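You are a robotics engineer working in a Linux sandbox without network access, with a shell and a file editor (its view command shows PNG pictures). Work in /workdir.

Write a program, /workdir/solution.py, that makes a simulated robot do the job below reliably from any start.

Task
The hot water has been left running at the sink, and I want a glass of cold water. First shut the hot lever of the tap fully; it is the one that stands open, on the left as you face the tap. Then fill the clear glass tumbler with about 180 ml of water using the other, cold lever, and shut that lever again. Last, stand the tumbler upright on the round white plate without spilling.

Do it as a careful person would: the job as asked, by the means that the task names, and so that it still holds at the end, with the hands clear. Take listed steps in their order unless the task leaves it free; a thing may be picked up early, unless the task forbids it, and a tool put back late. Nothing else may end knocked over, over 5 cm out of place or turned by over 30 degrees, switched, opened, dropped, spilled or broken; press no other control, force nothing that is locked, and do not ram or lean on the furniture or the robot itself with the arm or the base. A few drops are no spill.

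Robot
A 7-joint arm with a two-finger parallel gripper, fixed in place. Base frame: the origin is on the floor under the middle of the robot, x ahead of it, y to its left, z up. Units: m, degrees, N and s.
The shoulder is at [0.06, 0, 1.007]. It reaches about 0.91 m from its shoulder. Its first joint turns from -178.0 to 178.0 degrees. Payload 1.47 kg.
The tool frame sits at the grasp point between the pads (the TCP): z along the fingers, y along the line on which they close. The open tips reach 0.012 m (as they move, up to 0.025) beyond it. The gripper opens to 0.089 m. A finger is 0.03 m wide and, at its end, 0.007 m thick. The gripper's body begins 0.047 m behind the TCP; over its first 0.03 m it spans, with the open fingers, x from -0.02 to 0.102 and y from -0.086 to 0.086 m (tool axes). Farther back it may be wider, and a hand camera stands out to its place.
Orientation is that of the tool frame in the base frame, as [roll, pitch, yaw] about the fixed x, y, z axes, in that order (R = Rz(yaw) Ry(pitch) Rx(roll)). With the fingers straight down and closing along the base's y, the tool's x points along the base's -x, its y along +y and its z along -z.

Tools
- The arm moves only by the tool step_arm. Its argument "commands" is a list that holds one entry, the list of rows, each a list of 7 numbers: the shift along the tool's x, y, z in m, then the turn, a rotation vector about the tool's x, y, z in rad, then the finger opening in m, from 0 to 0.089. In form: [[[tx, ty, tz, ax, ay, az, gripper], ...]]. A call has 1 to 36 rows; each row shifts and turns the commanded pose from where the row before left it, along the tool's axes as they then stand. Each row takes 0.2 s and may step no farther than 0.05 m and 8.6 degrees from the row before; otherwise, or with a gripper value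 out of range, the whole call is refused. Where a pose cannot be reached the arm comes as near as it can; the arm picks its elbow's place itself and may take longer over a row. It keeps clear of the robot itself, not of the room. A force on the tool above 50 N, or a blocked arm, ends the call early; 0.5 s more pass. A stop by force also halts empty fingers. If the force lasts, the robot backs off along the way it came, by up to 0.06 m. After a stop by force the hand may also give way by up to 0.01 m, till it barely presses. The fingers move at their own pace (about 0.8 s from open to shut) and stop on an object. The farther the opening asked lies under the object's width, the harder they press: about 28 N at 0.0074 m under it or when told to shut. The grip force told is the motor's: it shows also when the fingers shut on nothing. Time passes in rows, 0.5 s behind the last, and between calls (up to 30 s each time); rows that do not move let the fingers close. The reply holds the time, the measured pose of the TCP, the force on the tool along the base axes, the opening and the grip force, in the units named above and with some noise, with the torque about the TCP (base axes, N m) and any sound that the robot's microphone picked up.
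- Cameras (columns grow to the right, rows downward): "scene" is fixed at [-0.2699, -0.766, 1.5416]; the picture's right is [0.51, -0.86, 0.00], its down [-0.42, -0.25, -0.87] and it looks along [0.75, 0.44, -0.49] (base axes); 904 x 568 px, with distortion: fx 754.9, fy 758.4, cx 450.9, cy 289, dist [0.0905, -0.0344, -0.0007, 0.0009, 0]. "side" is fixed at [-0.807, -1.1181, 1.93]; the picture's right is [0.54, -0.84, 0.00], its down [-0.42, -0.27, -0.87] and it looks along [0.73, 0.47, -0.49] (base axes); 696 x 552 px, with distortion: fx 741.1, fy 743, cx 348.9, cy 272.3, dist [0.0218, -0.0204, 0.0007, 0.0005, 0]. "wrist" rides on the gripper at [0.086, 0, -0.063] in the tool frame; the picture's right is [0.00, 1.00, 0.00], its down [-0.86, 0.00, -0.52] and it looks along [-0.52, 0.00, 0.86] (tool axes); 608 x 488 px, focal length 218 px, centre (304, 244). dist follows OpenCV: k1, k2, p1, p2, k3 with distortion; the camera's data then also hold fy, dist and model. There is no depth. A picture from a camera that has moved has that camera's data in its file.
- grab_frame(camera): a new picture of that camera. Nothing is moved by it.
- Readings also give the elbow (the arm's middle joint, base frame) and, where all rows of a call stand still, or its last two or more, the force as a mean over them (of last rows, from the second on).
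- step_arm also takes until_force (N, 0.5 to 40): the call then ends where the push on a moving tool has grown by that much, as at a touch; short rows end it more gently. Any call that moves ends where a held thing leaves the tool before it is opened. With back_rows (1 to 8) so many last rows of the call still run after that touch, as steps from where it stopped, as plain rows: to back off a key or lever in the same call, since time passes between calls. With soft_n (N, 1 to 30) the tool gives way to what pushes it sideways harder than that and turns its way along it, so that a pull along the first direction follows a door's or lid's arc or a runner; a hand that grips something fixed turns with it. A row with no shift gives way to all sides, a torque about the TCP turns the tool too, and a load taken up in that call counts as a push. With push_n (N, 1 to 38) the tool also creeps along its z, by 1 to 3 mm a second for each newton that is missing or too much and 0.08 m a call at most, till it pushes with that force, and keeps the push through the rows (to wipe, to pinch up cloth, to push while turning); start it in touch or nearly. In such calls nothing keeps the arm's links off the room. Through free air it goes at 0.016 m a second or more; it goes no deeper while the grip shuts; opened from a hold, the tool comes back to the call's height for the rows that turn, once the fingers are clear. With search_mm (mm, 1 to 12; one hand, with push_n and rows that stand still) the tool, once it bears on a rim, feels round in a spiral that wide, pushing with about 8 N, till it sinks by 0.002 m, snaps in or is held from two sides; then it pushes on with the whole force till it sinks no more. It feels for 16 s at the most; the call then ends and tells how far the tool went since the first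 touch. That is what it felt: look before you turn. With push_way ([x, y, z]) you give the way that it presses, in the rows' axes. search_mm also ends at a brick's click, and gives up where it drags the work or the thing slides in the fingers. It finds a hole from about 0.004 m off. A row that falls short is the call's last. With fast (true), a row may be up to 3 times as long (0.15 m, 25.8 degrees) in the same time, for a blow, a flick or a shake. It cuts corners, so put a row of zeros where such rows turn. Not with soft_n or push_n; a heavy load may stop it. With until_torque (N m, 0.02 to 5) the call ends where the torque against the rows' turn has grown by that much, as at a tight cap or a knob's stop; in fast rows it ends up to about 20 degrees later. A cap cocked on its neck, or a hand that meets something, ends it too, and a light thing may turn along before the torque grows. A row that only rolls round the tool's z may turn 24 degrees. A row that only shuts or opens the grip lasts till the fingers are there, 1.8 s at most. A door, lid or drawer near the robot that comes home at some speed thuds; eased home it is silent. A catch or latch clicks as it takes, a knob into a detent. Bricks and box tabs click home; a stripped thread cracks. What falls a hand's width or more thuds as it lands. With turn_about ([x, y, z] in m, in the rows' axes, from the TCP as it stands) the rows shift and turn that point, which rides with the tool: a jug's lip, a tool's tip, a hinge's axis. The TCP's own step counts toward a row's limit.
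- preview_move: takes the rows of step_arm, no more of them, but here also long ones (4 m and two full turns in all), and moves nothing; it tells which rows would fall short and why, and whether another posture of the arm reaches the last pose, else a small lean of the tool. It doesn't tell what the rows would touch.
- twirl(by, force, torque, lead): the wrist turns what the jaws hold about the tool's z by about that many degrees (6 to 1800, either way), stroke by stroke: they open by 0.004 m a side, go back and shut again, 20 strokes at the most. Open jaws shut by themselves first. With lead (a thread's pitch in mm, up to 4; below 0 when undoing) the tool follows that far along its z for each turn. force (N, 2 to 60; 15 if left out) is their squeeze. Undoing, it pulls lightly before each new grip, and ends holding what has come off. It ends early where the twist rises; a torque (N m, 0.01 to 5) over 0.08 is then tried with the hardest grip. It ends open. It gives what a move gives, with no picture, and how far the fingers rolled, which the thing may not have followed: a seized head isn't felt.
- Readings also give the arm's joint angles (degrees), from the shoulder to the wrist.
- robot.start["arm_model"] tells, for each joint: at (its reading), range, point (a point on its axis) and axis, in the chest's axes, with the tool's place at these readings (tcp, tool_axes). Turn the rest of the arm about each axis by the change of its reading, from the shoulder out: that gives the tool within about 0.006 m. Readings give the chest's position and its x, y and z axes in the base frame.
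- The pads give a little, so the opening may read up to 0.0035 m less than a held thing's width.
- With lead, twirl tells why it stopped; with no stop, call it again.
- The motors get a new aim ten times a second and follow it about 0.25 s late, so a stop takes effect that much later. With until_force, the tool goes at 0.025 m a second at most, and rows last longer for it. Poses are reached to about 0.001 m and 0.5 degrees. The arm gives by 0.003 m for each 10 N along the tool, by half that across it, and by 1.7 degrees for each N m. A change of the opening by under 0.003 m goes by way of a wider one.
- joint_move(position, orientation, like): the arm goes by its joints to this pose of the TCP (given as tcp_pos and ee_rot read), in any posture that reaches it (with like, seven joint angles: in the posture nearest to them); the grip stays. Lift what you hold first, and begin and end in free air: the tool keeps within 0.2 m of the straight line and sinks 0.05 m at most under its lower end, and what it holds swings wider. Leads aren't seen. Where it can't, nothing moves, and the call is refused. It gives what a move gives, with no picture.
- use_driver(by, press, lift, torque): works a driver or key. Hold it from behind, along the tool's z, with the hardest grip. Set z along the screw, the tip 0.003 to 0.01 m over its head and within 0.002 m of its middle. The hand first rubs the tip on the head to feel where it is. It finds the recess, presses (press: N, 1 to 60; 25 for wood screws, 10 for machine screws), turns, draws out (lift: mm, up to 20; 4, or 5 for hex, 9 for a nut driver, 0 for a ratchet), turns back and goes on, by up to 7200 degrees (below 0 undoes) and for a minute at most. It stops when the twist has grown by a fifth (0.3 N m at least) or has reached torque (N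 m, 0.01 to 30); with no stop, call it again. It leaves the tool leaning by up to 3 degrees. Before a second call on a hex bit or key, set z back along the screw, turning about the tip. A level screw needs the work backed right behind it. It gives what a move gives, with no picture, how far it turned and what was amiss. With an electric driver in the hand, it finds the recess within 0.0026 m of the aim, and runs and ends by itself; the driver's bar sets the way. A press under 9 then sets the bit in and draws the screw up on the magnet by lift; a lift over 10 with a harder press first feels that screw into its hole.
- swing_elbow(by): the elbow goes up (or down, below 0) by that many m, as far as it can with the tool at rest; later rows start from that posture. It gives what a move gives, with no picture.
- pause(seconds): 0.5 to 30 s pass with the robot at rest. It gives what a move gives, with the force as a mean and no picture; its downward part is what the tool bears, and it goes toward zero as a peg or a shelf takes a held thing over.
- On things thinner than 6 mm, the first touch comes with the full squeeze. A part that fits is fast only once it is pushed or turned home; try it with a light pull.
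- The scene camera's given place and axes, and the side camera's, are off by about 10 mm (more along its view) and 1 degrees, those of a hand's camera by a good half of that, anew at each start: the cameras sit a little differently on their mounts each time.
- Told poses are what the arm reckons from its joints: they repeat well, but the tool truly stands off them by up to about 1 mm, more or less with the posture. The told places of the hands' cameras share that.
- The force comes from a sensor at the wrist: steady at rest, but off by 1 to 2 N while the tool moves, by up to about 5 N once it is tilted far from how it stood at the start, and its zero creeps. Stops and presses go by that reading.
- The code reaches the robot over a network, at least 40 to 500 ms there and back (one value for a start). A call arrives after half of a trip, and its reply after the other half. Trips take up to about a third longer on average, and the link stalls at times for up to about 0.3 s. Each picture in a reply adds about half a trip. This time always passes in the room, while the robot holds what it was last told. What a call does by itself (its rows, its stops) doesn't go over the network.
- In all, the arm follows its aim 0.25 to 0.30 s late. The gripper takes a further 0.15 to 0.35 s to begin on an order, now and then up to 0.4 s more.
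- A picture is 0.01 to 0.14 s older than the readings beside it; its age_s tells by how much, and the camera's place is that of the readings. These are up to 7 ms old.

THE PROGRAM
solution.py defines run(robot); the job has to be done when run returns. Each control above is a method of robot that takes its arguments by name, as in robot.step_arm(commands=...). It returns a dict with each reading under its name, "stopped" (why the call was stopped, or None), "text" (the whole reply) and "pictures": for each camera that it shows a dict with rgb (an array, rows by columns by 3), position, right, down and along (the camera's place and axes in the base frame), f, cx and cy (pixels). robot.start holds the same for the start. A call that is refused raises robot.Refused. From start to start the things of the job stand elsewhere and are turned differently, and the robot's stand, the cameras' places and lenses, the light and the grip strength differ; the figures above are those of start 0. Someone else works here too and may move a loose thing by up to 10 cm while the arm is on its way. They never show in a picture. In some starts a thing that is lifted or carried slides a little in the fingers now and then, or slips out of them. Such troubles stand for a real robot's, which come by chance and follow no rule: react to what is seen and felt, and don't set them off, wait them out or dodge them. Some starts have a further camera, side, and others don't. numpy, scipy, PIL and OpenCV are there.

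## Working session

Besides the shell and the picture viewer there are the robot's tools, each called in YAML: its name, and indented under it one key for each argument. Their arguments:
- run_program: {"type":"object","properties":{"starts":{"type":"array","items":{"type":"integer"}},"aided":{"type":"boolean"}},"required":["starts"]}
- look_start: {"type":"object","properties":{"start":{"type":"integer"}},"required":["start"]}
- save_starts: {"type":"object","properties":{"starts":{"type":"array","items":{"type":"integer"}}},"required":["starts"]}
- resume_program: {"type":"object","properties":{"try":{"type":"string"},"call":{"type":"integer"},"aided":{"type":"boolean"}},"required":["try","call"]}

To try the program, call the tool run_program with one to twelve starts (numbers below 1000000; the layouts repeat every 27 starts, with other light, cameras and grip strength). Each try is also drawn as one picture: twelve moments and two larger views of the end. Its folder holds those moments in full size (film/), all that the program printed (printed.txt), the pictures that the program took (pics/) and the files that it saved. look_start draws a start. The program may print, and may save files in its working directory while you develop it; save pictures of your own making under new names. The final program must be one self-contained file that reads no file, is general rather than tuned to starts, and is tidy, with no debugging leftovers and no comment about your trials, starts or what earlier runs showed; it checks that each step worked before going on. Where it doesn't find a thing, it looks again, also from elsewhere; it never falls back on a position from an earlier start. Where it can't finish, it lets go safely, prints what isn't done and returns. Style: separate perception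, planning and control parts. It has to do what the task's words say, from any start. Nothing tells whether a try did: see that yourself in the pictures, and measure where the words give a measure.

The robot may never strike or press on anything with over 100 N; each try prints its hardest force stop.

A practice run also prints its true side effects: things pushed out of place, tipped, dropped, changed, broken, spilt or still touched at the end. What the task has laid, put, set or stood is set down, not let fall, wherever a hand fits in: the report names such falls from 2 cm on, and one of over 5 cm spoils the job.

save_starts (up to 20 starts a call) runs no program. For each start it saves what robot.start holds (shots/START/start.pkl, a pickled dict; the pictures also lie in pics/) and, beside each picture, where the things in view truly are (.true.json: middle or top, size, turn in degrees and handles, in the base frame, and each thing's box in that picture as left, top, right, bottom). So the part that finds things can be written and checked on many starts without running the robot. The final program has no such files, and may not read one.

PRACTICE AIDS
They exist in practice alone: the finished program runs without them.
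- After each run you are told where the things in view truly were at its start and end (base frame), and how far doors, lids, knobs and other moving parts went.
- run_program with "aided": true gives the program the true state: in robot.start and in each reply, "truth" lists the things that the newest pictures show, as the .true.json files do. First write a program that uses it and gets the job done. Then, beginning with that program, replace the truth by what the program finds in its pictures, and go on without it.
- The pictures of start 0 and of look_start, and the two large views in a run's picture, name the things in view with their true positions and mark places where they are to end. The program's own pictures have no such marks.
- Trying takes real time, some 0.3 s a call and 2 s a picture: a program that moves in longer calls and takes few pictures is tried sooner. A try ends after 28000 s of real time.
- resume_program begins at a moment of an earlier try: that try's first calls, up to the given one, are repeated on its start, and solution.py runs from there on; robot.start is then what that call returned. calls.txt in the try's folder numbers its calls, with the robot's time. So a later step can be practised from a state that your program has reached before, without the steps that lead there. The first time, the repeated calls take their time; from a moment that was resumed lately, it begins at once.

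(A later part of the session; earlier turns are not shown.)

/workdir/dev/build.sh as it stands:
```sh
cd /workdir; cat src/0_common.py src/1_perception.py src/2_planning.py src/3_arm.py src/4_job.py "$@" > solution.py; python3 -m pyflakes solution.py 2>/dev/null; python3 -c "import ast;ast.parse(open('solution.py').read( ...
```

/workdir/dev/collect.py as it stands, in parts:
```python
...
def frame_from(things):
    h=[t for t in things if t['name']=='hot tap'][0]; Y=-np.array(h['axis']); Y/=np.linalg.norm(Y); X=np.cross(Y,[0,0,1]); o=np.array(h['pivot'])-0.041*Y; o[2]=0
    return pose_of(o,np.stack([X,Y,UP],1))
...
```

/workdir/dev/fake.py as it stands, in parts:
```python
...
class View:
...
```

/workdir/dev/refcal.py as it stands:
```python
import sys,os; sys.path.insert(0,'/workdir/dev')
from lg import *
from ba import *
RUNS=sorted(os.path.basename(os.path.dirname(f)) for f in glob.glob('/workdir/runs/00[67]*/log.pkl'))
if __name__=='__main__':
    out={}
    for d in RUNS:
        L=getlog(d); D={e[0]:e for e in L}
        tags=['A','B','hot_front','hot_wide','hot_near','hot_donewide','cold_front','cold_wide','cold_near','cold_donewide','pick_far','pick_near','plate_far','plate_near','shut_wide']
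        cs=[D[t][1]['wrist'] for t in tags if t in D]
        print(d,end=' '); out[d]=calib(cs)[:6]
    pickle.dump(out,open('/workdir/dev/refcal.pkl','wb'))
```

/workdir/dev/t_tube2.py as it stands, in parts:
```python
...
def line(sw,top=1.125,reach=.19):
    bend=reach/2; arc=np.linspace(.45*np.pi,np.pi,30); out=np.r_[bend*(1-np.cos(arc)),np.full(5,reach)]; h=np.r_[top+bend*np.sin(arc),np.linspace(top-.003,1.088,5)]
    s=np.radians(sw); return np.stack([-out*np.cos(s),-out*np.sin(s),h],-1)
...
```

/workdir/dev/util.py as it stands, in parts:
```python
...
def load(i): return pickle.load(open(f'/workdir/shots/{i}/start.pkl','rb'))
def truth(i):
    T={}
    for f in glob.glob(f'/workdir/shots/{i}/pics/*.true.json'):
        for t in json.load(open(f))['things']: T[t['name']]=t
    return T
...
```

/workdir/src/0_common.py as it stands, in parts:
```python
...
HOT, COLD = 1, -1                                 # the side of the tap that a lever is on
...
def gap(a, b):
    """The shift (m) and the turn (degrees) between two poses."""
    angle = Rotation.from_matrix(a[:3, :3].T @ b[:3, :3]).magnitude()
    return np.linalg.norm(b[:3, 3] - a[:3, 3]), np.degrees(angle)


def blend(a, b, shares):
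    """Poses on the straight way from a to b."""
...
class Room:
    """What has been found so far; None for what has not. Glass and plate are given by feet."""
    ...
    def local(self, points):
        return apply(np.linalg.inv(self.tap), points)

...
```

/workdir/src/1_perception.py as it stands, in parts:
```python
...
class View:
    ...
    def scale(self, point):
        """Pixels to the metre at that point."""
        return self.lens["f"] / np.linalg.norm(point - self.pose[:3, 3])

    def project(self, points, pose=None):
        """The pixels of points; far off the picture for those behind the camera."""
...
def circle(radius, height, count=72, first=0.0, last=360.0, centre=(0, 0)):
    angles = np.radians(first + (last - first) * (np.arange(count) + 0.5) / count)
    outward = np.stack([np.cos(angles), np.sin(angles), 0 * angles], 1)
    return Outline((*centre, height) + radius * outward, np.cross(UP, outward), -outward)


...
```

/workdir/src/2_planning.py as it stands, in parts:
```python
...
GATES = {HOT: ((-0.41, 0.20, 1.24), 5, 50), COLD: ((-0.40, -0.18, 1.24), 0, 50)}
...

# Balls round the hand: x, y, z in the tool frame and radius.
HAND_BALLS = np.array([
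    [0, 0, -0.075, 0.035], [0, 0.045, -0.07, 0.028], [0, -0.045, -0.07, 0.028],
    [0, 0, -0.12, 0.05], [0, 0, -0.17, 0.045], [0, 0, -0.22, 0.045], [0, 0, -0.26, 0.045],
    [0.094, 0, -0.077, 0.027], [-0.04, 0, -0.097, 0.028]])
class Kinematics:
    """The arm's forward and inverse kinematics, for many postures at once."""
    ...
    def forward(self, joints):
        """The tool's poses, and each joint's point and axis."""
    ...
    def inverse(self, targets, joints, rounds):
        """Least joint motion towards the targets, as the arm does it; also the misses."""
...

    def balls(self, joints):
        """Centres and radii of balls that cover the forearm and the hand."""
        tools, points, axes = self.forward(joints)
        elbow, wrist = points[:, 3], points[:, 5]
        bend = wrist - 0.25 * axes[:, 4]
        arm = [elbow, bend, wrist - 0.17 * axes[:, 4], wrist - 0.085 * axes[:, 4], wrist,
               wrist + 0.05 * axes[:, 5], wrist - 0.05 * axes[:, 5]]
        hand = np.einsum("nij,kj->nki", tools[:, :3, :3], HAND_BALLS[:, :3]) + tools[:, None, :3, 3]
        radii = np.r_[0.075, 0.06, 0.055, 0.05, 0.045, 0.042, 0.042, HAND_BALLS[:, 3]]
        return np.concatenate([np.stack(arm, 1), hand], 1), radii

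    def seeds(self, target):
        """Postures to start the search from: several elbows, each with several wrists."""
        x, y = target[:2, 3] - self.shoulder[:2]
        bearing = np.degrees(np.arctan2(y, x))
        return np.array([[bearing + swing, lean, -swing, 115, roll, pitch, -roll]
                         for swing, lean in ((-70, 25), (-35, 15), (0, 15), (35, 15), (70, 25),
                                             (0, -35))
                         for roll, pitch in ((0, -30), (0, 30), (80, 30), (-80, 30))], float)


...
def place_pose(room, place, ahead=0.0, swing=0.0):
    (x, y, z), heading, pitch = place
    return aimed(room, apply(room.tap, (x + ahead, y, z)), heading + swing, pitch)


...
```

```bash
cd /workdir/dev && cat > /tmp/t.py <<'EOF'
import sys; sys.path.insert(0,'/workdir/dev')
from lib import *
L=pickle.load(open('/workdir/runs/011_start45/log.pkl','rb')); st=L[0][3]; K=Kinematics(st); room=Room(**L[6][4][1])
def go(q,T):
    q=np.array([q],float); a=K.forward(q)[0][0]
    for t in blend(a,T,np.linspace(0,1,30)): q=K.inverse(t[None],q,4)[0]
    return q[0]
cg=go([5,-44,-81,115,5,27,-57],place_pose(room,GATES[COLD])); print(cg.round())
L3=pickle.load(open('/workdir/runs/011_start43/log.pkl','rb')); r3=Room(**L3[6][4][1])
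cases={'A ref':([-93,6,-27,78,41,86,-74],[-35,-61,-16,129,-9,70,-9]),'A2 ref':([-93,6,-27,78,41,86,-74],[-17,-66,-21,128,-24,75,5]),'A3 ref':([-93,6,-27,78,41,86,-74],[-87,-62,3,130,26,78,-34]),
'B ref':([-26,-63,-19,129,-16,72,-2],[-73,-41,-4,144,66,93,-105]),'C ref':([-26,-63,-19,129,-16,72,-2],[-85,-41,3,143,69,100,-107]),
'D ok':([-26,-63,-19,129,-16,72,-2],[-47,-26,-23,131,57,96,-110]),'E ok':(st['joint angles'],[-34,-46,-2,126,2,60,-6]),
'F alt':(cg,[30,-61,-21,124,-50,86,46]),'F got':(cg,[2,-54,-14,127,-32,71,31]),'G ok':([2,-54,-14,127,-32,71,31],[31,-61,-21,124,-50,86,46]),
'H want':([-46,-21,-26,141,56,89,-124],[3,-51,-69,78,-29,81,-34]),'H got':([-46,-21,-26,141,56,89,-124],[1,-46,-72,79,-22,79,-38])}
for k,(a,b) in cases.items():
    a,b=np.array(a,float),np.array(b,float); u=np.linspace(0,1,41); Q=a+u[:,None]*(b-a); T,P,A=K.forward(Q); p=T[:,:3,3]; line=blend(T[0],T[-1],u)
    d=p[-1]-p[0]; s=np.clip((p-p[0])@d/max(d@d,1e-9),0,1); perp=np.linalg.norm(p-p[0]-s[:,None]*d,axis=1).max()
    C,R=K.balls(Q)
    print(k.ljust(7),'len %.2f stray %.3f perp %.3f sink %.3f rot %.0f'%(np.linalg.norm(d),np.linalg.norm(p-line[:,:3,3],axis=1).max(),perp,min(p[0,2],p[-1,2])-p[:,2].min(),max(gap(x,y)[1] for x,y in zip(T,line))),'elbow',P[0,3].round(2),P[-1,3].round(2),'tcp',p[-1].round(2),'rmin %.2f'%np.linalg.norm(p[:,:2]-[.06,0],axis=1).min())
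print(K.limits.T)
EOF
python3 /tmp/t.py; grep -h -i "refus\|jump" ../runs/00[679]*/printed.txt | head -30
```

```text
[-30. -35. -48. 106.  -4.  65. -34.]
A ref   len 0.38 stray 0.058 perp 0.048 sink 0.000 rot 6 elbow [ 0.03 -0.08  1.29] [-0.14  0.12  1.19] tcp [ 0.2  -0.26  1.25] rmin 0.30
A2 ref  len 0.38 stray 0.071 perp 0.048 sink 0.000 rot 9 elbow [ 0.03 -0.08  1.29] [-0.18  0.05  1.17] tcp [ 0.2  -0.26  1.24] rmin 0.30
A3 ref  len 0.39 stray 0.059 perp 0.057 sink 0.000 rot 7 elbow [ 0.03 -0.08  1.29] [0.05 0.23 1.19] tcp [ 0.19 -0.24  1.25] rmin 0.27
B ref   len 0.17 stray 0.065 perp 0.047 sink 0.017 rot 23 elbow [-0.16  0.09  1.18] [0.01 0.14 1.26] tcp [ 0.33 -0.18  1.16] rmin 0.27
C ref   len 0.17 stray 0.072 perp 0.056 sink 0.023 rot 25 elbow [-0.16  0.09  1.18] [0.05 0.15 1.26] tcp [ 0.33 -0.18  1.16] rmin 0.26
D ok    len 0.17 stray 0.057 perp 0.043 sink 0.015 rot 24 elbow [-0.16  0.09  1.18] [-0.01  0.05  1.29] tcp [ 0.34 -0.19  1.16] rmin 0.29
E ok    len 0.26 stray 0.038 perp 0.022 sink 0.000 rot 179 elbow [ 0.08 -0.16  1.26] [-0.09  0.1   1.25] tcp [ 0.36 -0.21  1.24] rmin 0.30
F alt   len 0.38 stray 0.066 perp 0.052 sink 0.016 rot 11 elbow [-0.08  0.04  1.27] [-0.13 -0.13  1.19] tcp [ 0.34 -0.19  1.24] rmin 0.34
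F got   len 0.38 stray 0.053 perp 0.049 sink 0.003 rot 6 elbow [-0.08  0.04  1.27] [-0.15 -0.02  1.22] tcp [ 0.34 -0.19  1.24] rmin 0.34
G ok    len 0.01 stray 0.006 perp 0.005 sink 0.000 rot 1 elbow [-0.15 -0.02  1.22] [-0.13 -0.14  1.19] tcp [ 0.34 -0.19  1.24] rmin 0.33
H want  len 0.56 stray 0.086 perp 0.075 sink 0.000 rot 24 elbow [0.   0.03 1.3 ] [-0.15 -0.06  1.21] tcp [-0.07 -0.54  1.24] rmin 0.34
H got   len 0.55 stray 0.076 perp 0.066 sink 0.000 rot 21 elbow [0.   0.03 1.3 ] [-0.14 -0.05  1.22] tcp [-0.05 -0.54  1.24] rmin 0.34
[[-175. -116. -175.   -3. -175.  -95. -175.]
 [ 175.  118.  175.  181.  175.  178.  175.]]
refused it found no way there; nothing moved
jump 6.3 err [0.0004 0.2236] F [-0.2, 0.6, -0.1] T [-0.05, -0.01, -0.01] w 0.089 0.1 q [-100  -31    8  102 -148  -78  137] None [ 0. -8.] [ -1. -72. -19. 128. -40.  86.  25.] 0.37
jump 9.5 err [0.0007 0.2   ] F [0.3, 0.3, 0.1] T [-0.02, 0.03, -0.03] w 0.089 0.1 q [-102  -44   32  131 -129  -31  146] None [0. 8.] [-100.  -43.   31.  131. -132.  -30.  149.] 0.18
jump 15.5 err [0.0003 0.1651] F [0.1, 0.1, 0.1] T [0.0, 0.01, 0.0] w 0.089 0.1 q [-35 -58 -29 154 -35  27  12] None [20 42] [-34. -59. -30. 154. -35.  28.  12.] 2.3
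refused it found no way there; nothing moved
jump 46.1 err [0.0005 0.2311] F [0.0, -0.1, 0.0] T [-0.01, 0.0, 0.03] w 0.0403 0.1 q [-97   3 -16 101  58  70 -94] None [20 34] [-104.    3.   -8.  101.   58.   70.  -94.] 1.38
jump 75.2 err [0.0012 0.3444] F [0.2, -0.2, -0.1] T [0.0, 0.0, 0.05] w 0.0403 0.2 q [ -88  -19   12  140   63  101 -129] None [83.  1.] [ -89.  -19.   13.  140.   63.  101. -130.] 1.32
jump 160.4 err [0.0007 0.2828] F [0.3, -0.1, 0.0] T [0.0, 0.03, 0.0] w 0.089 0.0 q [-124    4   13  101   57   69  -93] None [20 34] [-140.    4.   29.  102.   56.   68.  -93.] 2.64
jump 190.6 err [0.0013 0.4048] F [0.5, -0.5, 0.1] T [0.0, 0.03, 0.11] w 0.04 0.0 q [ -88  -19   12  140   63  101 -129] None [83. 73.] [ -90.  -19.   14.  140.   63.  101. -130.] 0.49
jump 2.3 err [0.0002 0.2   ] F [-0.2, -0.3, 0.4] T [0.01, -0.03, 0.0] w 0.0888 0.1 q [ 34 -45  15 124  19  60 -13] None [0. 8.] [ 33. -45.  15. 124.  20.  60. -13.] 0.24
jump 6.8 err [0.0007 0.3117] F [-0.8, 0.2, 0.8] T [-0.06, 0.01, -0.07] w 0.0888 0.2 q [ 58  -8  11 119 -69  38  88] None [0. 8.] [ 62.  -8.   8. 119. -70.  38.  89.] 0.34
jump 10.5 err [0.0002 0.1651] F [-0.7, -0.1, 0.3] T [-0.01, -0.05, -0.04] w 0.0888 0.2 q [ 60 -32  -7 141 -46  23  51] None [30 42] [ 61. -32.  -8. 141. -47.  23.  52.] 3.31
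jump 42.3 err [0.0007 0.3503] F [-0.7, -0.4, 0.4] T [0.01, -0.06, -0.03] w 0.0404 0.1 q [ 15 -14  -7 123  56  42 -78] None [20 34] [ 14. -14.  -6. 123.  56.  43. -79.] 1.34
jump 72.8 err [0.0014 0.2663] F [-0.1, 0.0, 0.3] T [-0.02, -0.06, 0.0] w 0.0404 0.1 q [  21   -9   29  132   83   70 -120] None [82. 21.] [  22.   -9.   28.  131.   83.   70. -120.] 1.29
jump 169.5 err [0.0013 0.1414] F [-0.2, -0.2, 0.2] T [0.01, -0.03, 0.0] w 0.0888 0.2 q [ 14 -14  -6 122  56  43 -79] None [20 34] [ 14. -14.  -6. 123.  56.  43. -79.] 1.32
jump 200.5 err [0.001  0.2964] F [0.3, 0.2, 0.2] T [-0.02, -0.04, 0.07] w 0.0404 0.0 q [  60    6  -12  115   72   83 -121] None [97. 73.] [  62.    7.  -14.  115.   72.   84. -121.] 0.54
jump 3.8 err [0.0005 0.2236] F [0.1, 0.1, -0.7] T [-0.04, -0.02, -0.01] w 0.0888 0.1 q [-46 -54  -3 130  -3  64   0] None [ 0. -8.] [ 12. -65. -21. 126. -46.  84.  36.] 0.35
jump 8.4 err [0.0004 0.292 ] F [-0.4, -0.4, -1.2] T [-0.09, -0.1, 0.08] w 0.0888 0.0 q [-63 -35  19 145 -42  12  58] None [0. 8.] [-62. -35.  19. 145. -43.  12.  59.] 0.2
jump 13.5 err [0.0006 0.1313] F [0.1, 0.1, -1.6] T [-0.13, -0.09, 0.0] w 0.0888 0.0 q [-50 -43  -6 152  -4  16  -1] None [20 42] [-50. -43.  -6. 152.  -3.  16.  -2.] 1.86
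jump 50.9 err [2.000e-04 2.808e-01] F [-0.2, -0.2, -1.9] T [-0.09, -0.18, 0.05] w 0.04 0.0 q [-82  -1 -21 107  58  61 -90] None [20 34] [-86.  -1. -16. 107.  58.  61. -90.] 1.52
jump 86.8 err [0.0023 0.3469] F [0.9, -1.3, -1.3] T [0.19, -0.08, 0.23] w 0.0403 0.0 q [ -68  -10    5  132   66   91 -126] None [86.  7.] [ -69.  -10.    6.  132.   66.   91. -126.] 1.28
jump 188.1 err [0.0016 0.2392] F [-0.2, -0.5, -1.8] T [-0.07, -0.17, 0.06] w 0.0888 0.0 q [-98  -1  -5 107  59  61 -90] None [20 34] [-105.   -1.    3.  107.   58.   61.  -90.] 2.13
jump 226.5 err [0.0017 0.2958] F [0.4, -1.5, -2.0] T [0.25, -0.18, 0.19] w 0.0403 0.0 q [ -64  -10    1  133   66   90 -126] None [86. 67.] [ -70.  -10.    7.  132.   66.   91. -126.] 0.5
jump 3.3 err [0.0005 0.2479] F [0.5, -0.4, 0.3] T [-0.02, 0.08, 0.13] w 0.0888 0.0 q [ 21 -48  21 123  30  64 -21] None [0. 8.] [ -7. -58.  29. 121.  50.  78. -36.] 0.35
jump 7.9 err [0.0008 0.0484] F [1.1, 0.0, 0.6] T [-0.06, 0.12, 0.16] w 0.0888 0.1 q [ 59  -8  10 119 -69  37  88] None [0. 8.] [ 62.  -8.   8. 119. -70.  38.  89.] 0.37
jump 11.7 err [0.0005 0.2311] F [1.1, -0.1, 0.6] T [-0.07, 0.16, 0.18] w 0.0888 0.0 q [ 62 -32  -8 141 -48  23  52] None [30 42] [ 62. -32.  -8. 141. -48.  23.  52.] 3.37
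jump 44.1 err [0.0004 0.2041] F [0.7, -0.3, 0.6] T [-0.07, 0.12, 0.18] w 0.0403 0.1 q [ 14 -14  -7 123  56  43 -79] None [20 34] [ 14. -14.  -6. 123.  56.  43. -79.] 1.34
jump 73.8 err [0.0011 0.3186] F [0.3, -0.4, 0.3] T [-0.03, 0.05, 0.08] w 0.0403 0.1 q [  22   -9   28  131   83   70 -120] None [82. 21.] [  22.   -9.   28.  131.   83.   70. -120.] 1.29
jump 169.5 err [0.0018 0.1   ] F [0.5, -0.4, 0.6] T [-0.06, 0.1, 0.17] w 0.0888 0.0 q [ 14 -14  -7 123  56  43 -79] None [20 34] [ 14. -14.  -6. 123.  56.  43. -79.] 1.31
jump 201.1 err [0.0011 0.3138] F [-0.1, 0.0, 0.5] T [-0.04, -0.01, 0.04] w 0.0403 0.0 q [  59    7  -12  115   72   83 -121] None [97. 73.] [  62.    7.  -14.  115.   72.   84. -121.] 0.54
```

```bash
cd /workdir/dev && cat > /tmp/t2.py <<'EOF'
import sys; sys.path.insert(0,'/workdir/dev')
from lib import *
L=pickle.load(open('/workdir/runs/011_start45/log.pkl','rb')); st=L[0][3]; K=Kinematics(st); print(L[0][1].keys())
v=View(L[0][1]['scene']); ims=[]
for f,q in (('02_47s',[87,-54,-102,89,-110,67,78]),('05_112s',[65,-93,-74,84,-93,48,3]),('08_228s',[-28,-18,-20,149,-129,34,136]),('09_274s',[-6,-17,4,149,-110,41,133])):
    im=cv2.imread(f'/workdir/runs/011_start45/film/{f}.png'); s=im.shape[1]/v.image.shape[1]; print(im.shape,v.image.shape)
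    C,R=K.balls(np.array([q],float))
    for c,r in zip(C[0],R): cv2.circle(im,tuple((v.project(c)*s).astype(int).tolist()),int(r*v.scale(c)*s),(0,255,0),1)
    T,P,A=K.forward(np.array([q],float)); a,b=v.project(np.array([P[0,3],P[0,3]+.1*A[0,3]]))*s; cv2.line(im,tuple(a.astype(int).tolist()),tuple(b.astype(int).tolist()),(0,0,255),2)
    ims.append(cv2.resize(im,(800,int(800*im.shape[0]/im.shape[1]))))
cv2.imwrite('/workdir/v/p.png',np.vstack([np.hstack(ims[:2]),np.hstack(ims[2:])]))
EOF
python3 /tmp/t2.py
```

```text
dict_keys(['scene', 'wrist', 'side'])
(400, 640, 3) (568, 904, 3)
(400, 640, 3) (568, 904, 3)
(400, 640, 3) (568, 904, 3)
(400, 640, 3) (568, 904, 3)
```

View /workdir/v/p.png

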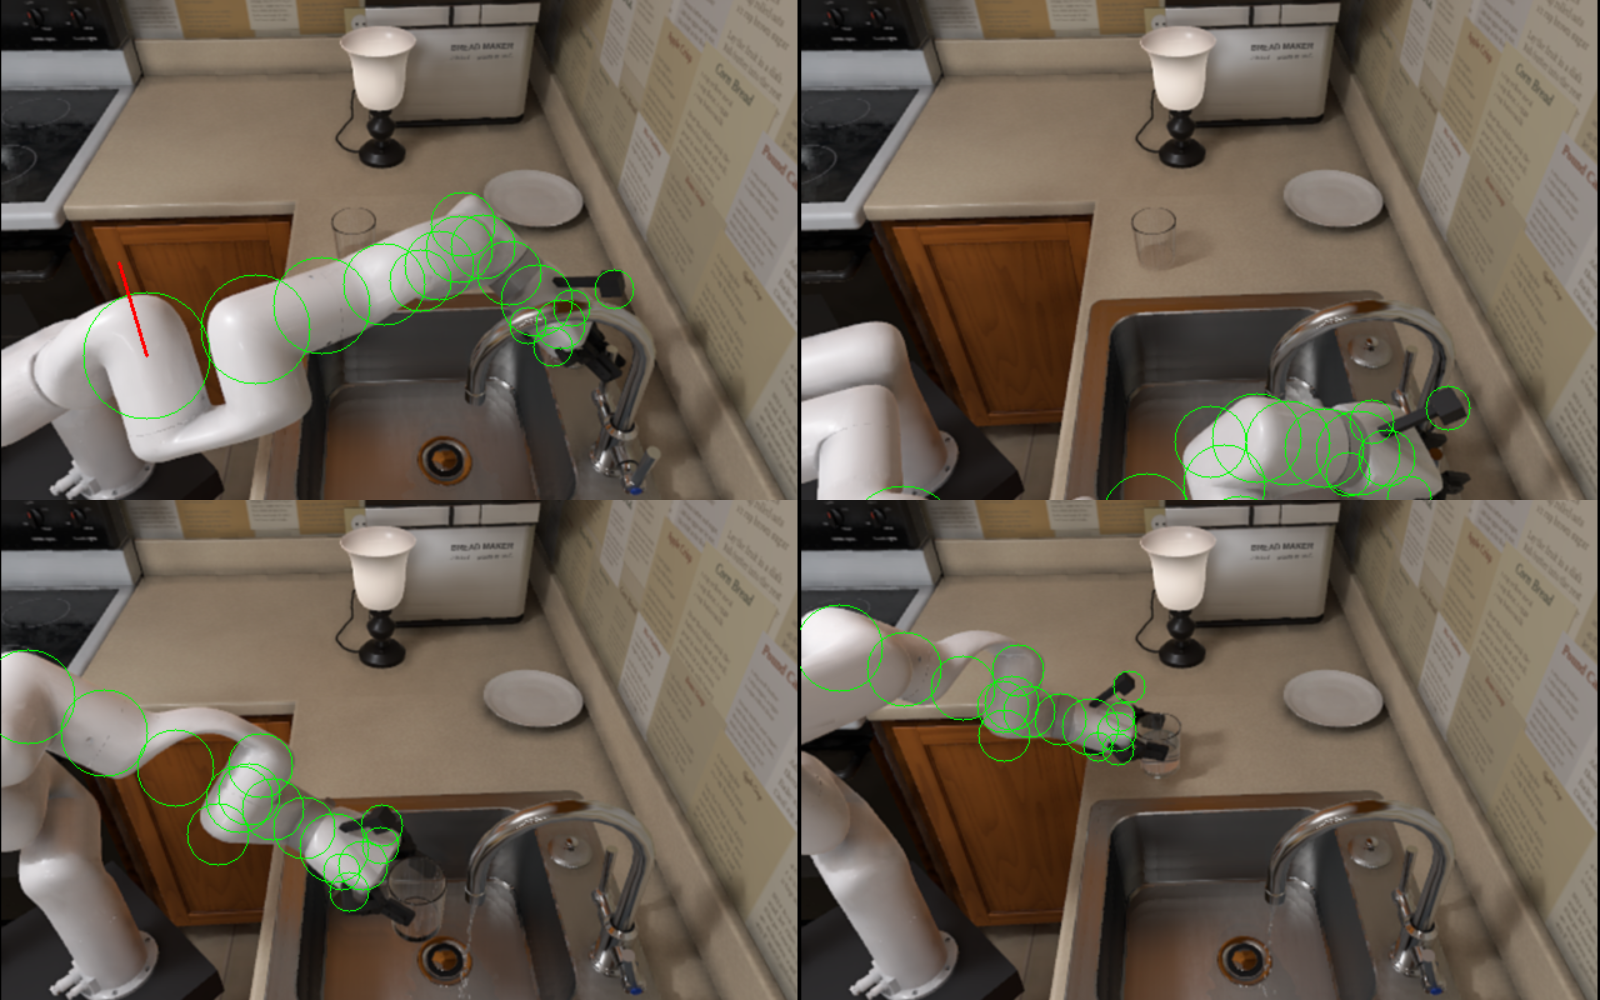

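```bash
cd /workdir && python3 - <<'EOF'
p='src/2_planning.py'; s=open(p).read()
old=s[s.index('    def balls(self'):s.index('    def seeds(self')]
new='''    def balls(self, joints):
        """Centres and radii of balls that cover the elbow, the forearm and the hand."""
        tools, points, axes = self.forward(joints)
        arm = [points[:, joint] + along * axes[:, 4] + aside * axes[:, hinge]
               for joint, along, hinge, aside, _ in ARM_BALLS]
        hand = np.einsum("nij,kj->nki", tools[:, :3, :3], HAND_BALLS[:, :3]) + tools[:, None, :3, 3]
        radii = np.r_[[ball[-1] for ball in ARM_BALLS], HAND_BALLS[:, 3]]
        return np.concatenate([np.stack(arm, 1), hand], 1), radii

'''
s=s.replace(old,new)
s=s.replace('''# Balls round the hand''','''# Balls round the arm: the joint that one is measured from, its offset along the forearm,
# a joint and its offset along that one's axis, and its radius.
ARM_BALLS = [(3, 0, 3, 0, 0.075), (3, 0, 3, -0.075, 0.058),
             (5, -0.25, 3, 0, 0.06), (5, -0.25, 3, -0.075, 0.058), (5, -0.17, 3, 0, 0.055),
             (5, -0.085, 5, 0.055, 0.04), (5, 0, 5, 0.05, 0.045), (5, 0, 5, -0.015, 0.048)]
# Balls round the hand''')
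open(p,'w').write(s)
EOF
cd dev; python3 /tmp/t2.py >/dev/null; cat > /tmp/t3.py <<'EOF'
import sys; sys.path.insert(0,'/workdir/dev')
from lib import *
ims=[]
for i in range(0,40):
    st=load(i)
    if 'side' not in st['pictures']: continue
    K=Kinematics(st); v=View(st['pictures']['side']); C,R=K.balls(np.array([st['joint angles']],float)); im=st['pictures']['side']['rgb'][...,::-1].copy(); im=cv2.resize(im,None,fx=2,fy=2)
    for c,r in zip(C[0],R): cv2.circle(im,tuple((v.project(c)*2).astype(int).tolist()),int(r*v.scale(c)*2),(0,255,0),1)
    x,y=(v.project(C[0].mean(0))*2).astype(int); x=np.clip(x-260,0,im.shape[1]-520); y=np.clip(y-220,0,im.shape[0]-440); ims.append(im[y:y+440,x:x+520])
    if len(ims)==6: break
cv2.imwrite('/workdir/v/q.png',np.vstack([np.hstack(ims[:3]),np.hstack(ims[3:])]))
EOF
python3 /tmp/t3.py
```

```text
(no output)
```

View /workdir/v/p.png

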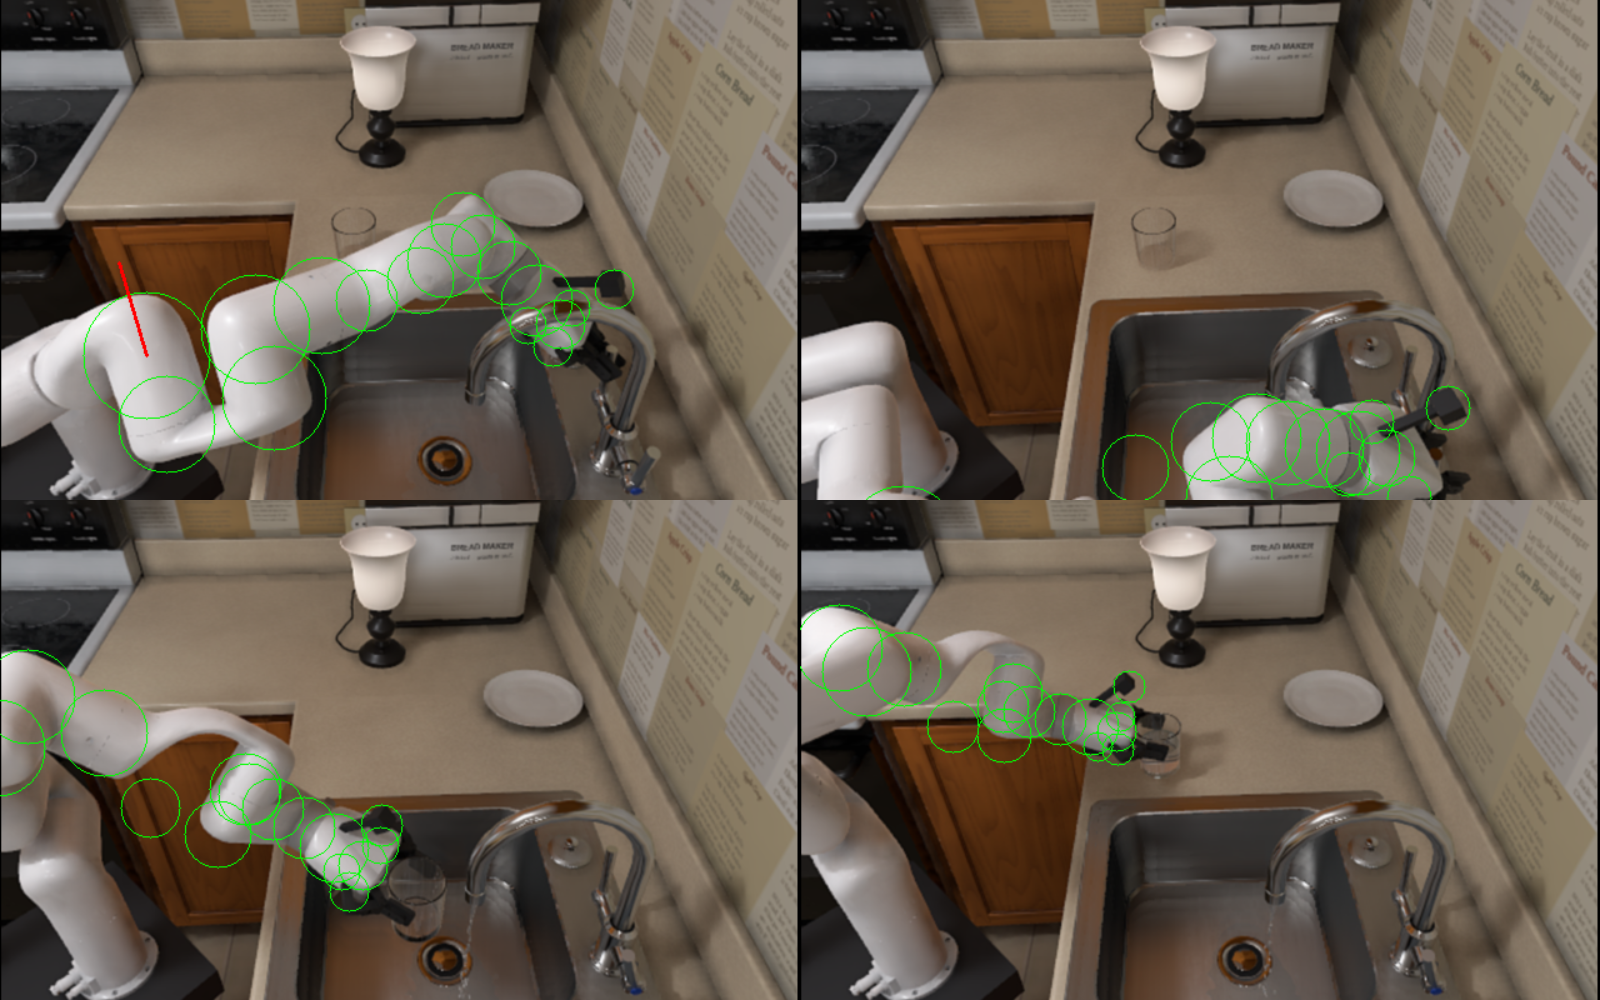

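View /workdir/v/q.png

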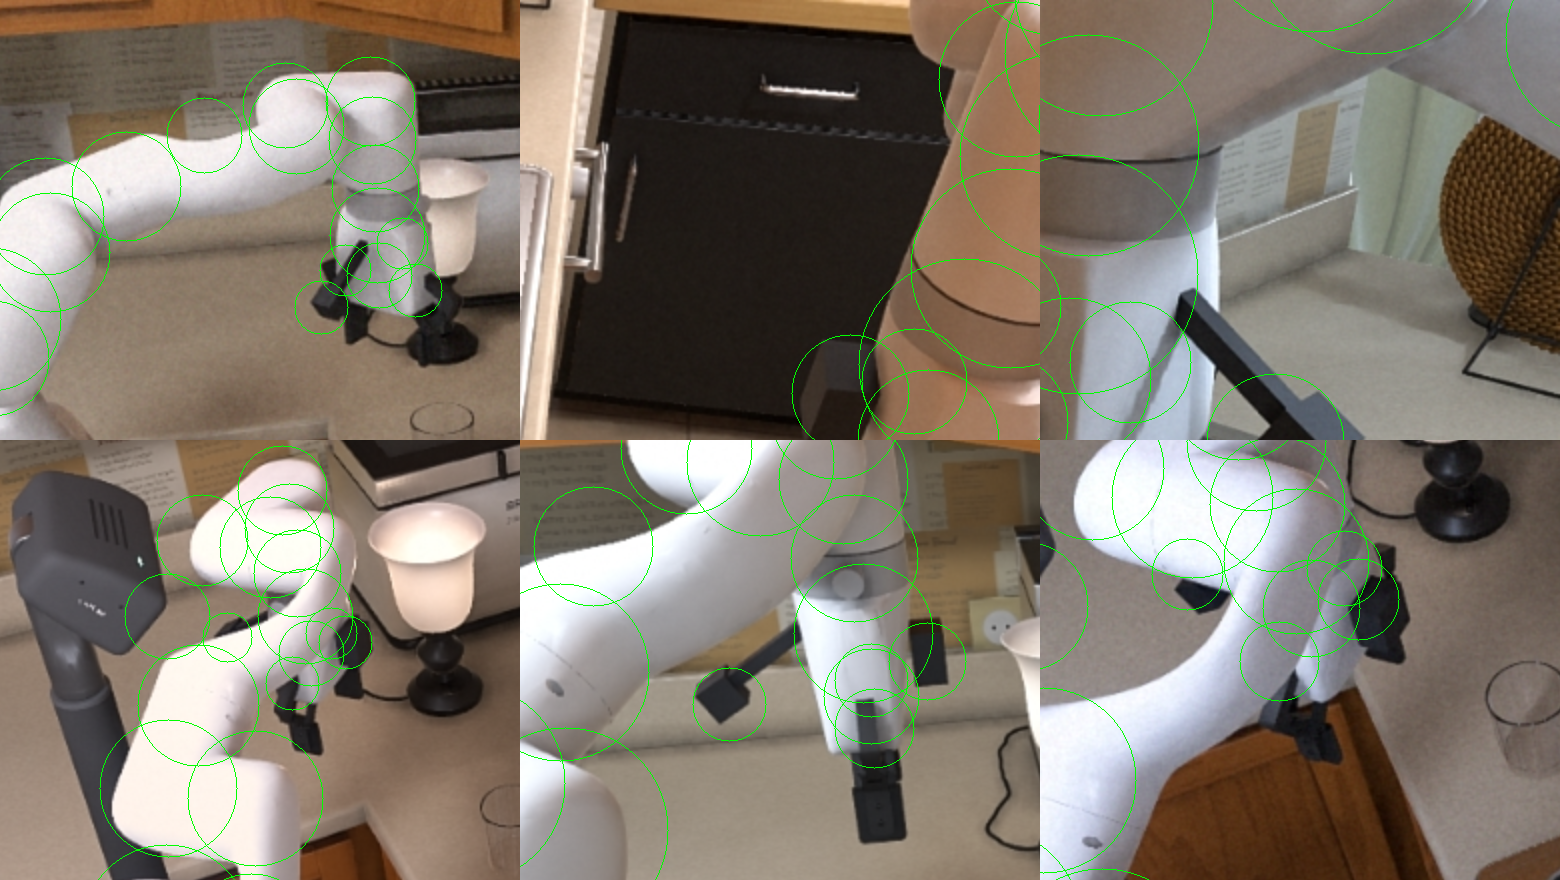

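```bash
cd /workdir && python3 - <<'EOF'
p='src/2_planning.py'; s=open(p).read()
s=s.replace("(5, -0.085, 5, 0.055, 0.04), (5, 0, 5, 0.05, 0.045), (5, 0, 5, -0.015, 0.048)]","(5, -0.085, 5, -0.055, 0.042), (5, 0, 5, -0.055, 0.047), (5, 0, 5, 0.025, 0.05)]")
open(p,'w').write(s)
EOF
cd dev; python3 /tmp/t2.py >/dev/null; cat > /tmp/t4.py <<'EOF'
import sys; sys.path.insert(0,'/workdir/dev')
from lib import *
np.set_printoptions(precision=2)
for i in range(0,40):
    st=load(i); r=Room(frame_from(truth(i))); print(i,'sh',r.local([.06,0,1.007]),*[(c,np.array(p['position']),r.local(p['position'])[:2]) for c,p in st['pictures'].items() if c!='wrist'])
for d in ('011_start43','011_start45'):
    L=pickle.load(open(f'/workdir/runs/{d}/log.pkl','rb')); r=Room(**L[6][4][1]); print(d,*[(c,np.array(p['position']),r.local(p['position'])[:2]) for c,p in L[0][1].items() if c!='wrist'])
EOF
python3 /tmp/t4.py | sed 's/array//g'
```

```text
0 sh [-0.74  0.23  1.01] ('scene', ([-0.27, -0.77,  1.54]), ([-0.44, -0.54])) ('side', ([-0.81, -1.12,  1.93]), ([-0.57, -1.17]))
1 sh [-0.78  0.04  1.01] ('scene', ([ 0.4 , -0.55,  1.55]), ([-0.44, -0.51])) ('side', ([0.39, 0.75, 1.74]), ([-0.45,  0.79]))
2 sh [-0.78  0.14  1.01] ('scene', ([ 0.52, -0.97,  1.68]), ([-0.32, -0.83])) ('side', ([0.01, 0.65, 1.53]), ([-0.82,  0.8 ]))
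3 sh [-0.79  0.1   1.01] ('scene', ([ 0.75, -0.06,  1.7 ]), ([-0.35, -0.43])) ('side', ([ 0.69, -0.71,  2.2 ]), ([-0.86, -0.85]))
4 sh [-0.73  0.04  1.01] ('scene', ([0.16, 0.66, 1.75]), ([-0.63,  0.7 ])) ('side', ([ 0.31, -0.85,  1.73]), ([-0.48, -0.81]))
5 sh [-0.74  0.05  1.01] ('scene', ([-0.35,  0.46,  1.84]), ([-0.71,  0.66])) ('side', ([ 0.56, -0.24,  2.08]), ([-0.57, -0.48]))
6 sh [-0.7   0.18  1.01] ('scene', ([-0.47, -0.6 ,  1.92]), ([-0.65, -0.61])) ('side', ([0.42, 0.38, 1.85]), ([-0.71,  0.71]))
7 sh [-0.7   0.18  1.01] ('scene', ([0.62, 0.27, 1.83]), ([-0.49,  0.77])) ('side', ([-0.1 , -0.8 ,  1.66]), ([-0.24, -0.5 ]))
8 sh [-0.74  0.23  1.01] ('scene', ([0.38, 0.46, 1.69]), ([-0.84,  0.78])) ('side', ([-0.09, -0.87,  1.62]), ([-0.24, -0.49]))
9 sh [-0.74  0.23  1.01] ('scene', ([0.49, 0.31, 1.84]), ([-0.66,  0.75])) ('side', ([-0.21, -0.81,  2.11]), ([-0.36, -0.53]))
10 sh [-0.78  0.04  1.01] ('scene', ([-0.04,  0.61,  1.67]), ([-0.88,  0.65])) ('side', ([ 0.42, -0.41,  1.73]), ([-0.41, -0.36]))
11 sh [-0.79  0.1   1.01] ('scene', ([ 0.73, -0.14,  1.64]), ([-0.42, -0.47])) ('side', ([ 1.08, -0.63,  2.08]), ([-0.52, -1.07]))
12 sh [-0.78  0.04  1.01] ('scene', ([ 0.52, -0.51,  1.6 ]), ([-0.32, -0.47])) ('side', ([0.03, 0.74, 2.05]), ([-0.8 ,  0.78]))
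13 sh [-0.78  0.04  1.01] ('scene', ([0.29, 0.78, 1.72]), ([-0.55,  0.82])) ('side', ([ 0.24, -0.65,  1.96]), ([-0.6 , -0.61]))
14 sh [-0.79  0.13  1.01] ('scene', ([-0.14, -0.5 ,  1.65]), ([-0.58, -0.36])) ('side', ([0.51, 0.3 , 1.73]), ([-0.69,  0.66]))
15 sh [-0.78 -0.01  1.01] ('scene', ([0.09, 0.55, 1.73]), ([-0.75,  0.54])) ('side', ([ 0.37, -0.55,  1.99]), ([-0.47, -0.56]))
16 sh [-0.69  0.28  1.01] ('scene', ([-0.51, -0.71,  1.95]), ([-0.59, -0.62])) ('side', ([-1.29, -1.11,  2.27]), ([-0.87, -1.45]))
17 sh [-0.79  0.1   1.01] ('scene', ([ 0.59, -0.55,  1.79]), ([-0.81, -0.67])) ('side', ([-0.13,  0.7 ,  1.83]), ([-0.43,  0.73]))
18 sh [-0.74  0.13  1.01] ('scene', ([0.43, 0.49, 1.72]), ([-0.83,  0.74])) ('side', ([-0.35, -0.73,  1.94]), ([-0.52, -0.67]))
19 sh [-0.74  0.23  1.01] ('scene', ([-0.12, -0.86,  1.59]), ([-0.27, -0.5 ])) ('side', ([0.39, 0.42, 1.73]), ([-0.8 ,  0.77]))
20 sh [-0.78  0.14  1.01] ('scene', ([ 0.3 , -0.46,  1.76]), ([-0.54, -0.32])) ('side', ([-0.1 , -1.22,  1.87]), ([-0.94, -1.08]))
21 sh [-0.79 -0.05  1.01] ('scene', ([-0.36,  0.55,  1.72]), ([-0.7 ,  0.64])) ('side', ([0.61, 0.14, 1.75]), ([-0.31, -0.35]))
22 sh [-0.74  0.23  1.01] ('scene', ([-0.29, -0.63,  1.61]), ([-0.54, -0.46])) ('side', ([-0.85, -0.92,  2.02]), ([-0.74, -1.06]))
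23 sh [-0.78  0.09  1.01] ('scene', ([ 0.69, -0.59,  1.53]), ([-0.15, -0.5 ])) ('side', ([-0.25,  0.71,  1.88]), ([-1.09,  0.8 ]))
24 sh [-0.74  0.03  1.01] ('scene', ([0.52, 0.56, 2.1 ]), ([-0.81,  0.76])) ('side', ([-0.06, -0.42,  1.71]), ([-0.53, -0.35]))
25 sh [-0.78  0.04  1.01] ('scene', ([-0.02,  0.52,  1.64]), ([-0.86,  0.57])) ('side', ([ 0.18, -0.41,  1.6 ]), ([-0.65, -0.37]))
26 sh [-0.79  0.13  1.01] ('scene', ([0.54, 0.31, 1.77]), ([-0.67,  0.69])) ('side', ([-0.11, -0.79,  2.04]), ([-0.36, -0.54]))
27 sh [-0.74  0.23  1.01] ('scene', ([0.58, 0.24, 1.84]), ([-0.55,  0.77])) ('side', ([-0.23, -0.68,  1.66]), ([-0.47, -0.46]))
28 sh [-0.78  0.04  1.01] ('scene', ([ 0.47, -0.53,  1.57]), ([-0.37, -0.49])) ('side', ([ 0.41, -1.15,  1.98]), ([-0.43, -1.11]))
29 sh [-0.78  0.14  1.01] ('scene', ([0.28, 0.56, 1.8 ]), ([-0.55,  0.7 ])) ('side', ([ 0.3 , -0.76,  1.93]), ([-0.54, -0.62]))
30 sh [-0.79  0.1   1.01] ('scene', ([ 0.78, -0.19,  1.52]), ([-0.43, -0.54])) ('side', ([ 1.16, -0.73,  1.88]), ([-0.54, -1.2 ]))
31 sh [-0.73  0.04  1.01] ('scene', ([-0.11,  0.71,  2.01]), ([-0.9 ,  0.75])) ('side', ([ 0.31, -0.36,  1.75]), ([-0.48, -0.32]))
32 sh [-0.74  0.05  1.01] ('scene', ([ 0.84, -0.  ,  1.56]), ([-0.19, -0.51])) ('side', ([ 0.92, -0.76,  1.95]), ([-0.67, -1.1 ]))
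33 sh [-0.7   0.18  1.01] ('scene', ([0.46, 0.41, 1.84]), ([-0.7 ,  0.76])) ('side', ([-0.19, -0.74,  2.12]), ([-0.34, -0.52]))
34 sh [-0.69  0.18  1.01] ('scene', ([-0.14, -0.79,  1.63]), ([-0.28, -0.52])) ('side', ([0.43, 0.41, 1.74]), ([-0.73,  0.73]))
35 sh [-0.74  0.23  1.01] ('scene', ([-0.3 , -0.52,  1.66]), ([-0.63, -0.39])) ('side', ([-0.87, -0.72,  2.1 ]), ([-0.89, -0.93]))
36 sh [-0.74  0.23  1.01] ('scene', ([-0.26, -0.76,  2.09]), ([-0.43, -0.53])) ('side', ([0.54, 0.31, 1.82]), ([-0.63,  0.79]))
37 sh [-0.78  0.04  1.01] ('scene', ([ 0.65, -0.6 ,  1.54]), ([-0.18, -0.56])) ('side', ([-0.1 ,  0.68,  1.54]), ([-0.94,  0.72]))
38 sh [-0.79  0.1   1.01] ('scene', ([ 0.65, -0.07,  1.75]), ([-0.42, -0.37])) ('side', ([ 0.98, -0.56,  2.22]), ([-0.54, -0.94]))
39 sh [-0.78  0.04  1.01] ('scene', ([ 0.62, -0.56,  1.51]), ([-0.22, -0.52])) ('side', ([ 0.14, -1.16,  1.87]), ([-0.7 , -1.12]))
011_start43 ('scene', ([-0.25, -0.29,  1.81]), ([-0.72, -0.14])) ('side', ([0.34, 0.32, 1.82]), ([-0.73,  0.71]))
011_start45 ('scene', ([-0.05, -0.74,  1.68]), ([-0.3 , -0.47])) ('side', ([0.55, 0.36, 1.84]), ([-0.65,  0.74]))
```

View /workdir/v/p.png

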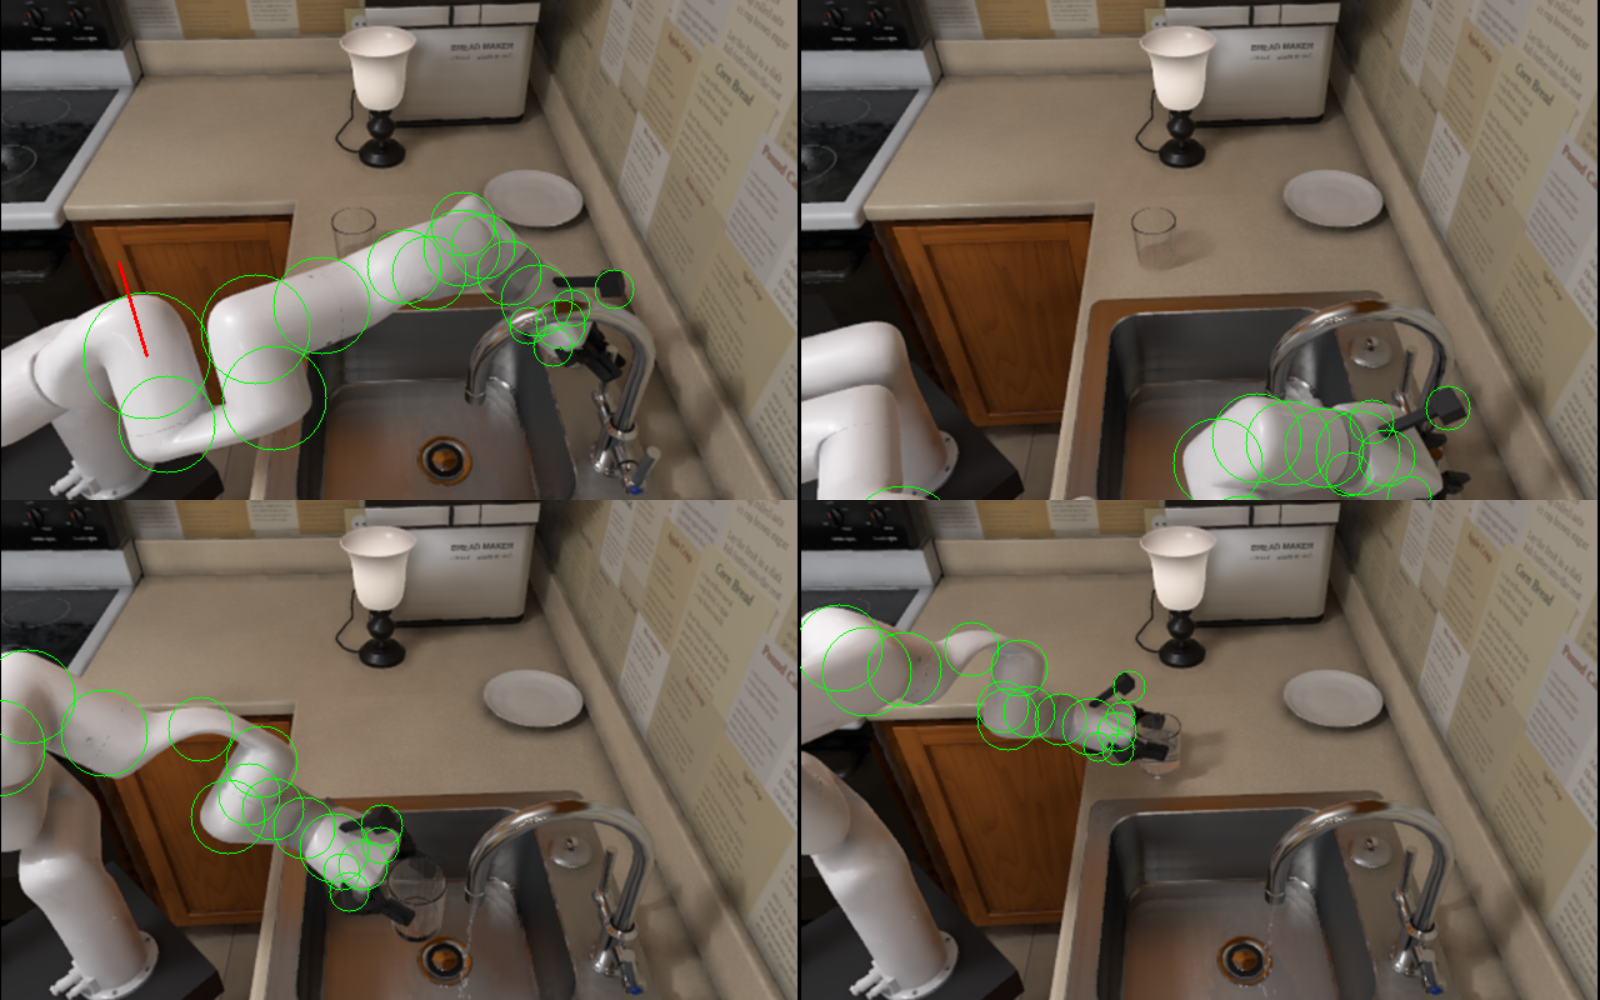

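```bash
cd /workdir/dev; cat > /tmp/t5.py <<'EOF'
import sys; sys.path.insert(0,'/workdir/dev')
from lib import *
ims=[]
for i in (3,11,16,20,22,35):
    st=load(i); ims.append(cv2.resize(st['pictures']['side']['rgb'][...,::-1],(520,400)))
L=pickle.load(open(f'/workdir/runs/011_start43/log.pkl','rb'))
for c in ('scene','side','wrist'): ims.append(cv2.resize(L[0][1][c]['rgb'][...,::-1],(520,400)))
cv2.imwrite('/workdir/v/q.png',np.vstack([np.hstack(ims[k:k+3]) for k in (0,3,6)]))
EOF
python3 /tmp/t5.py
```

```text
(no output)
```

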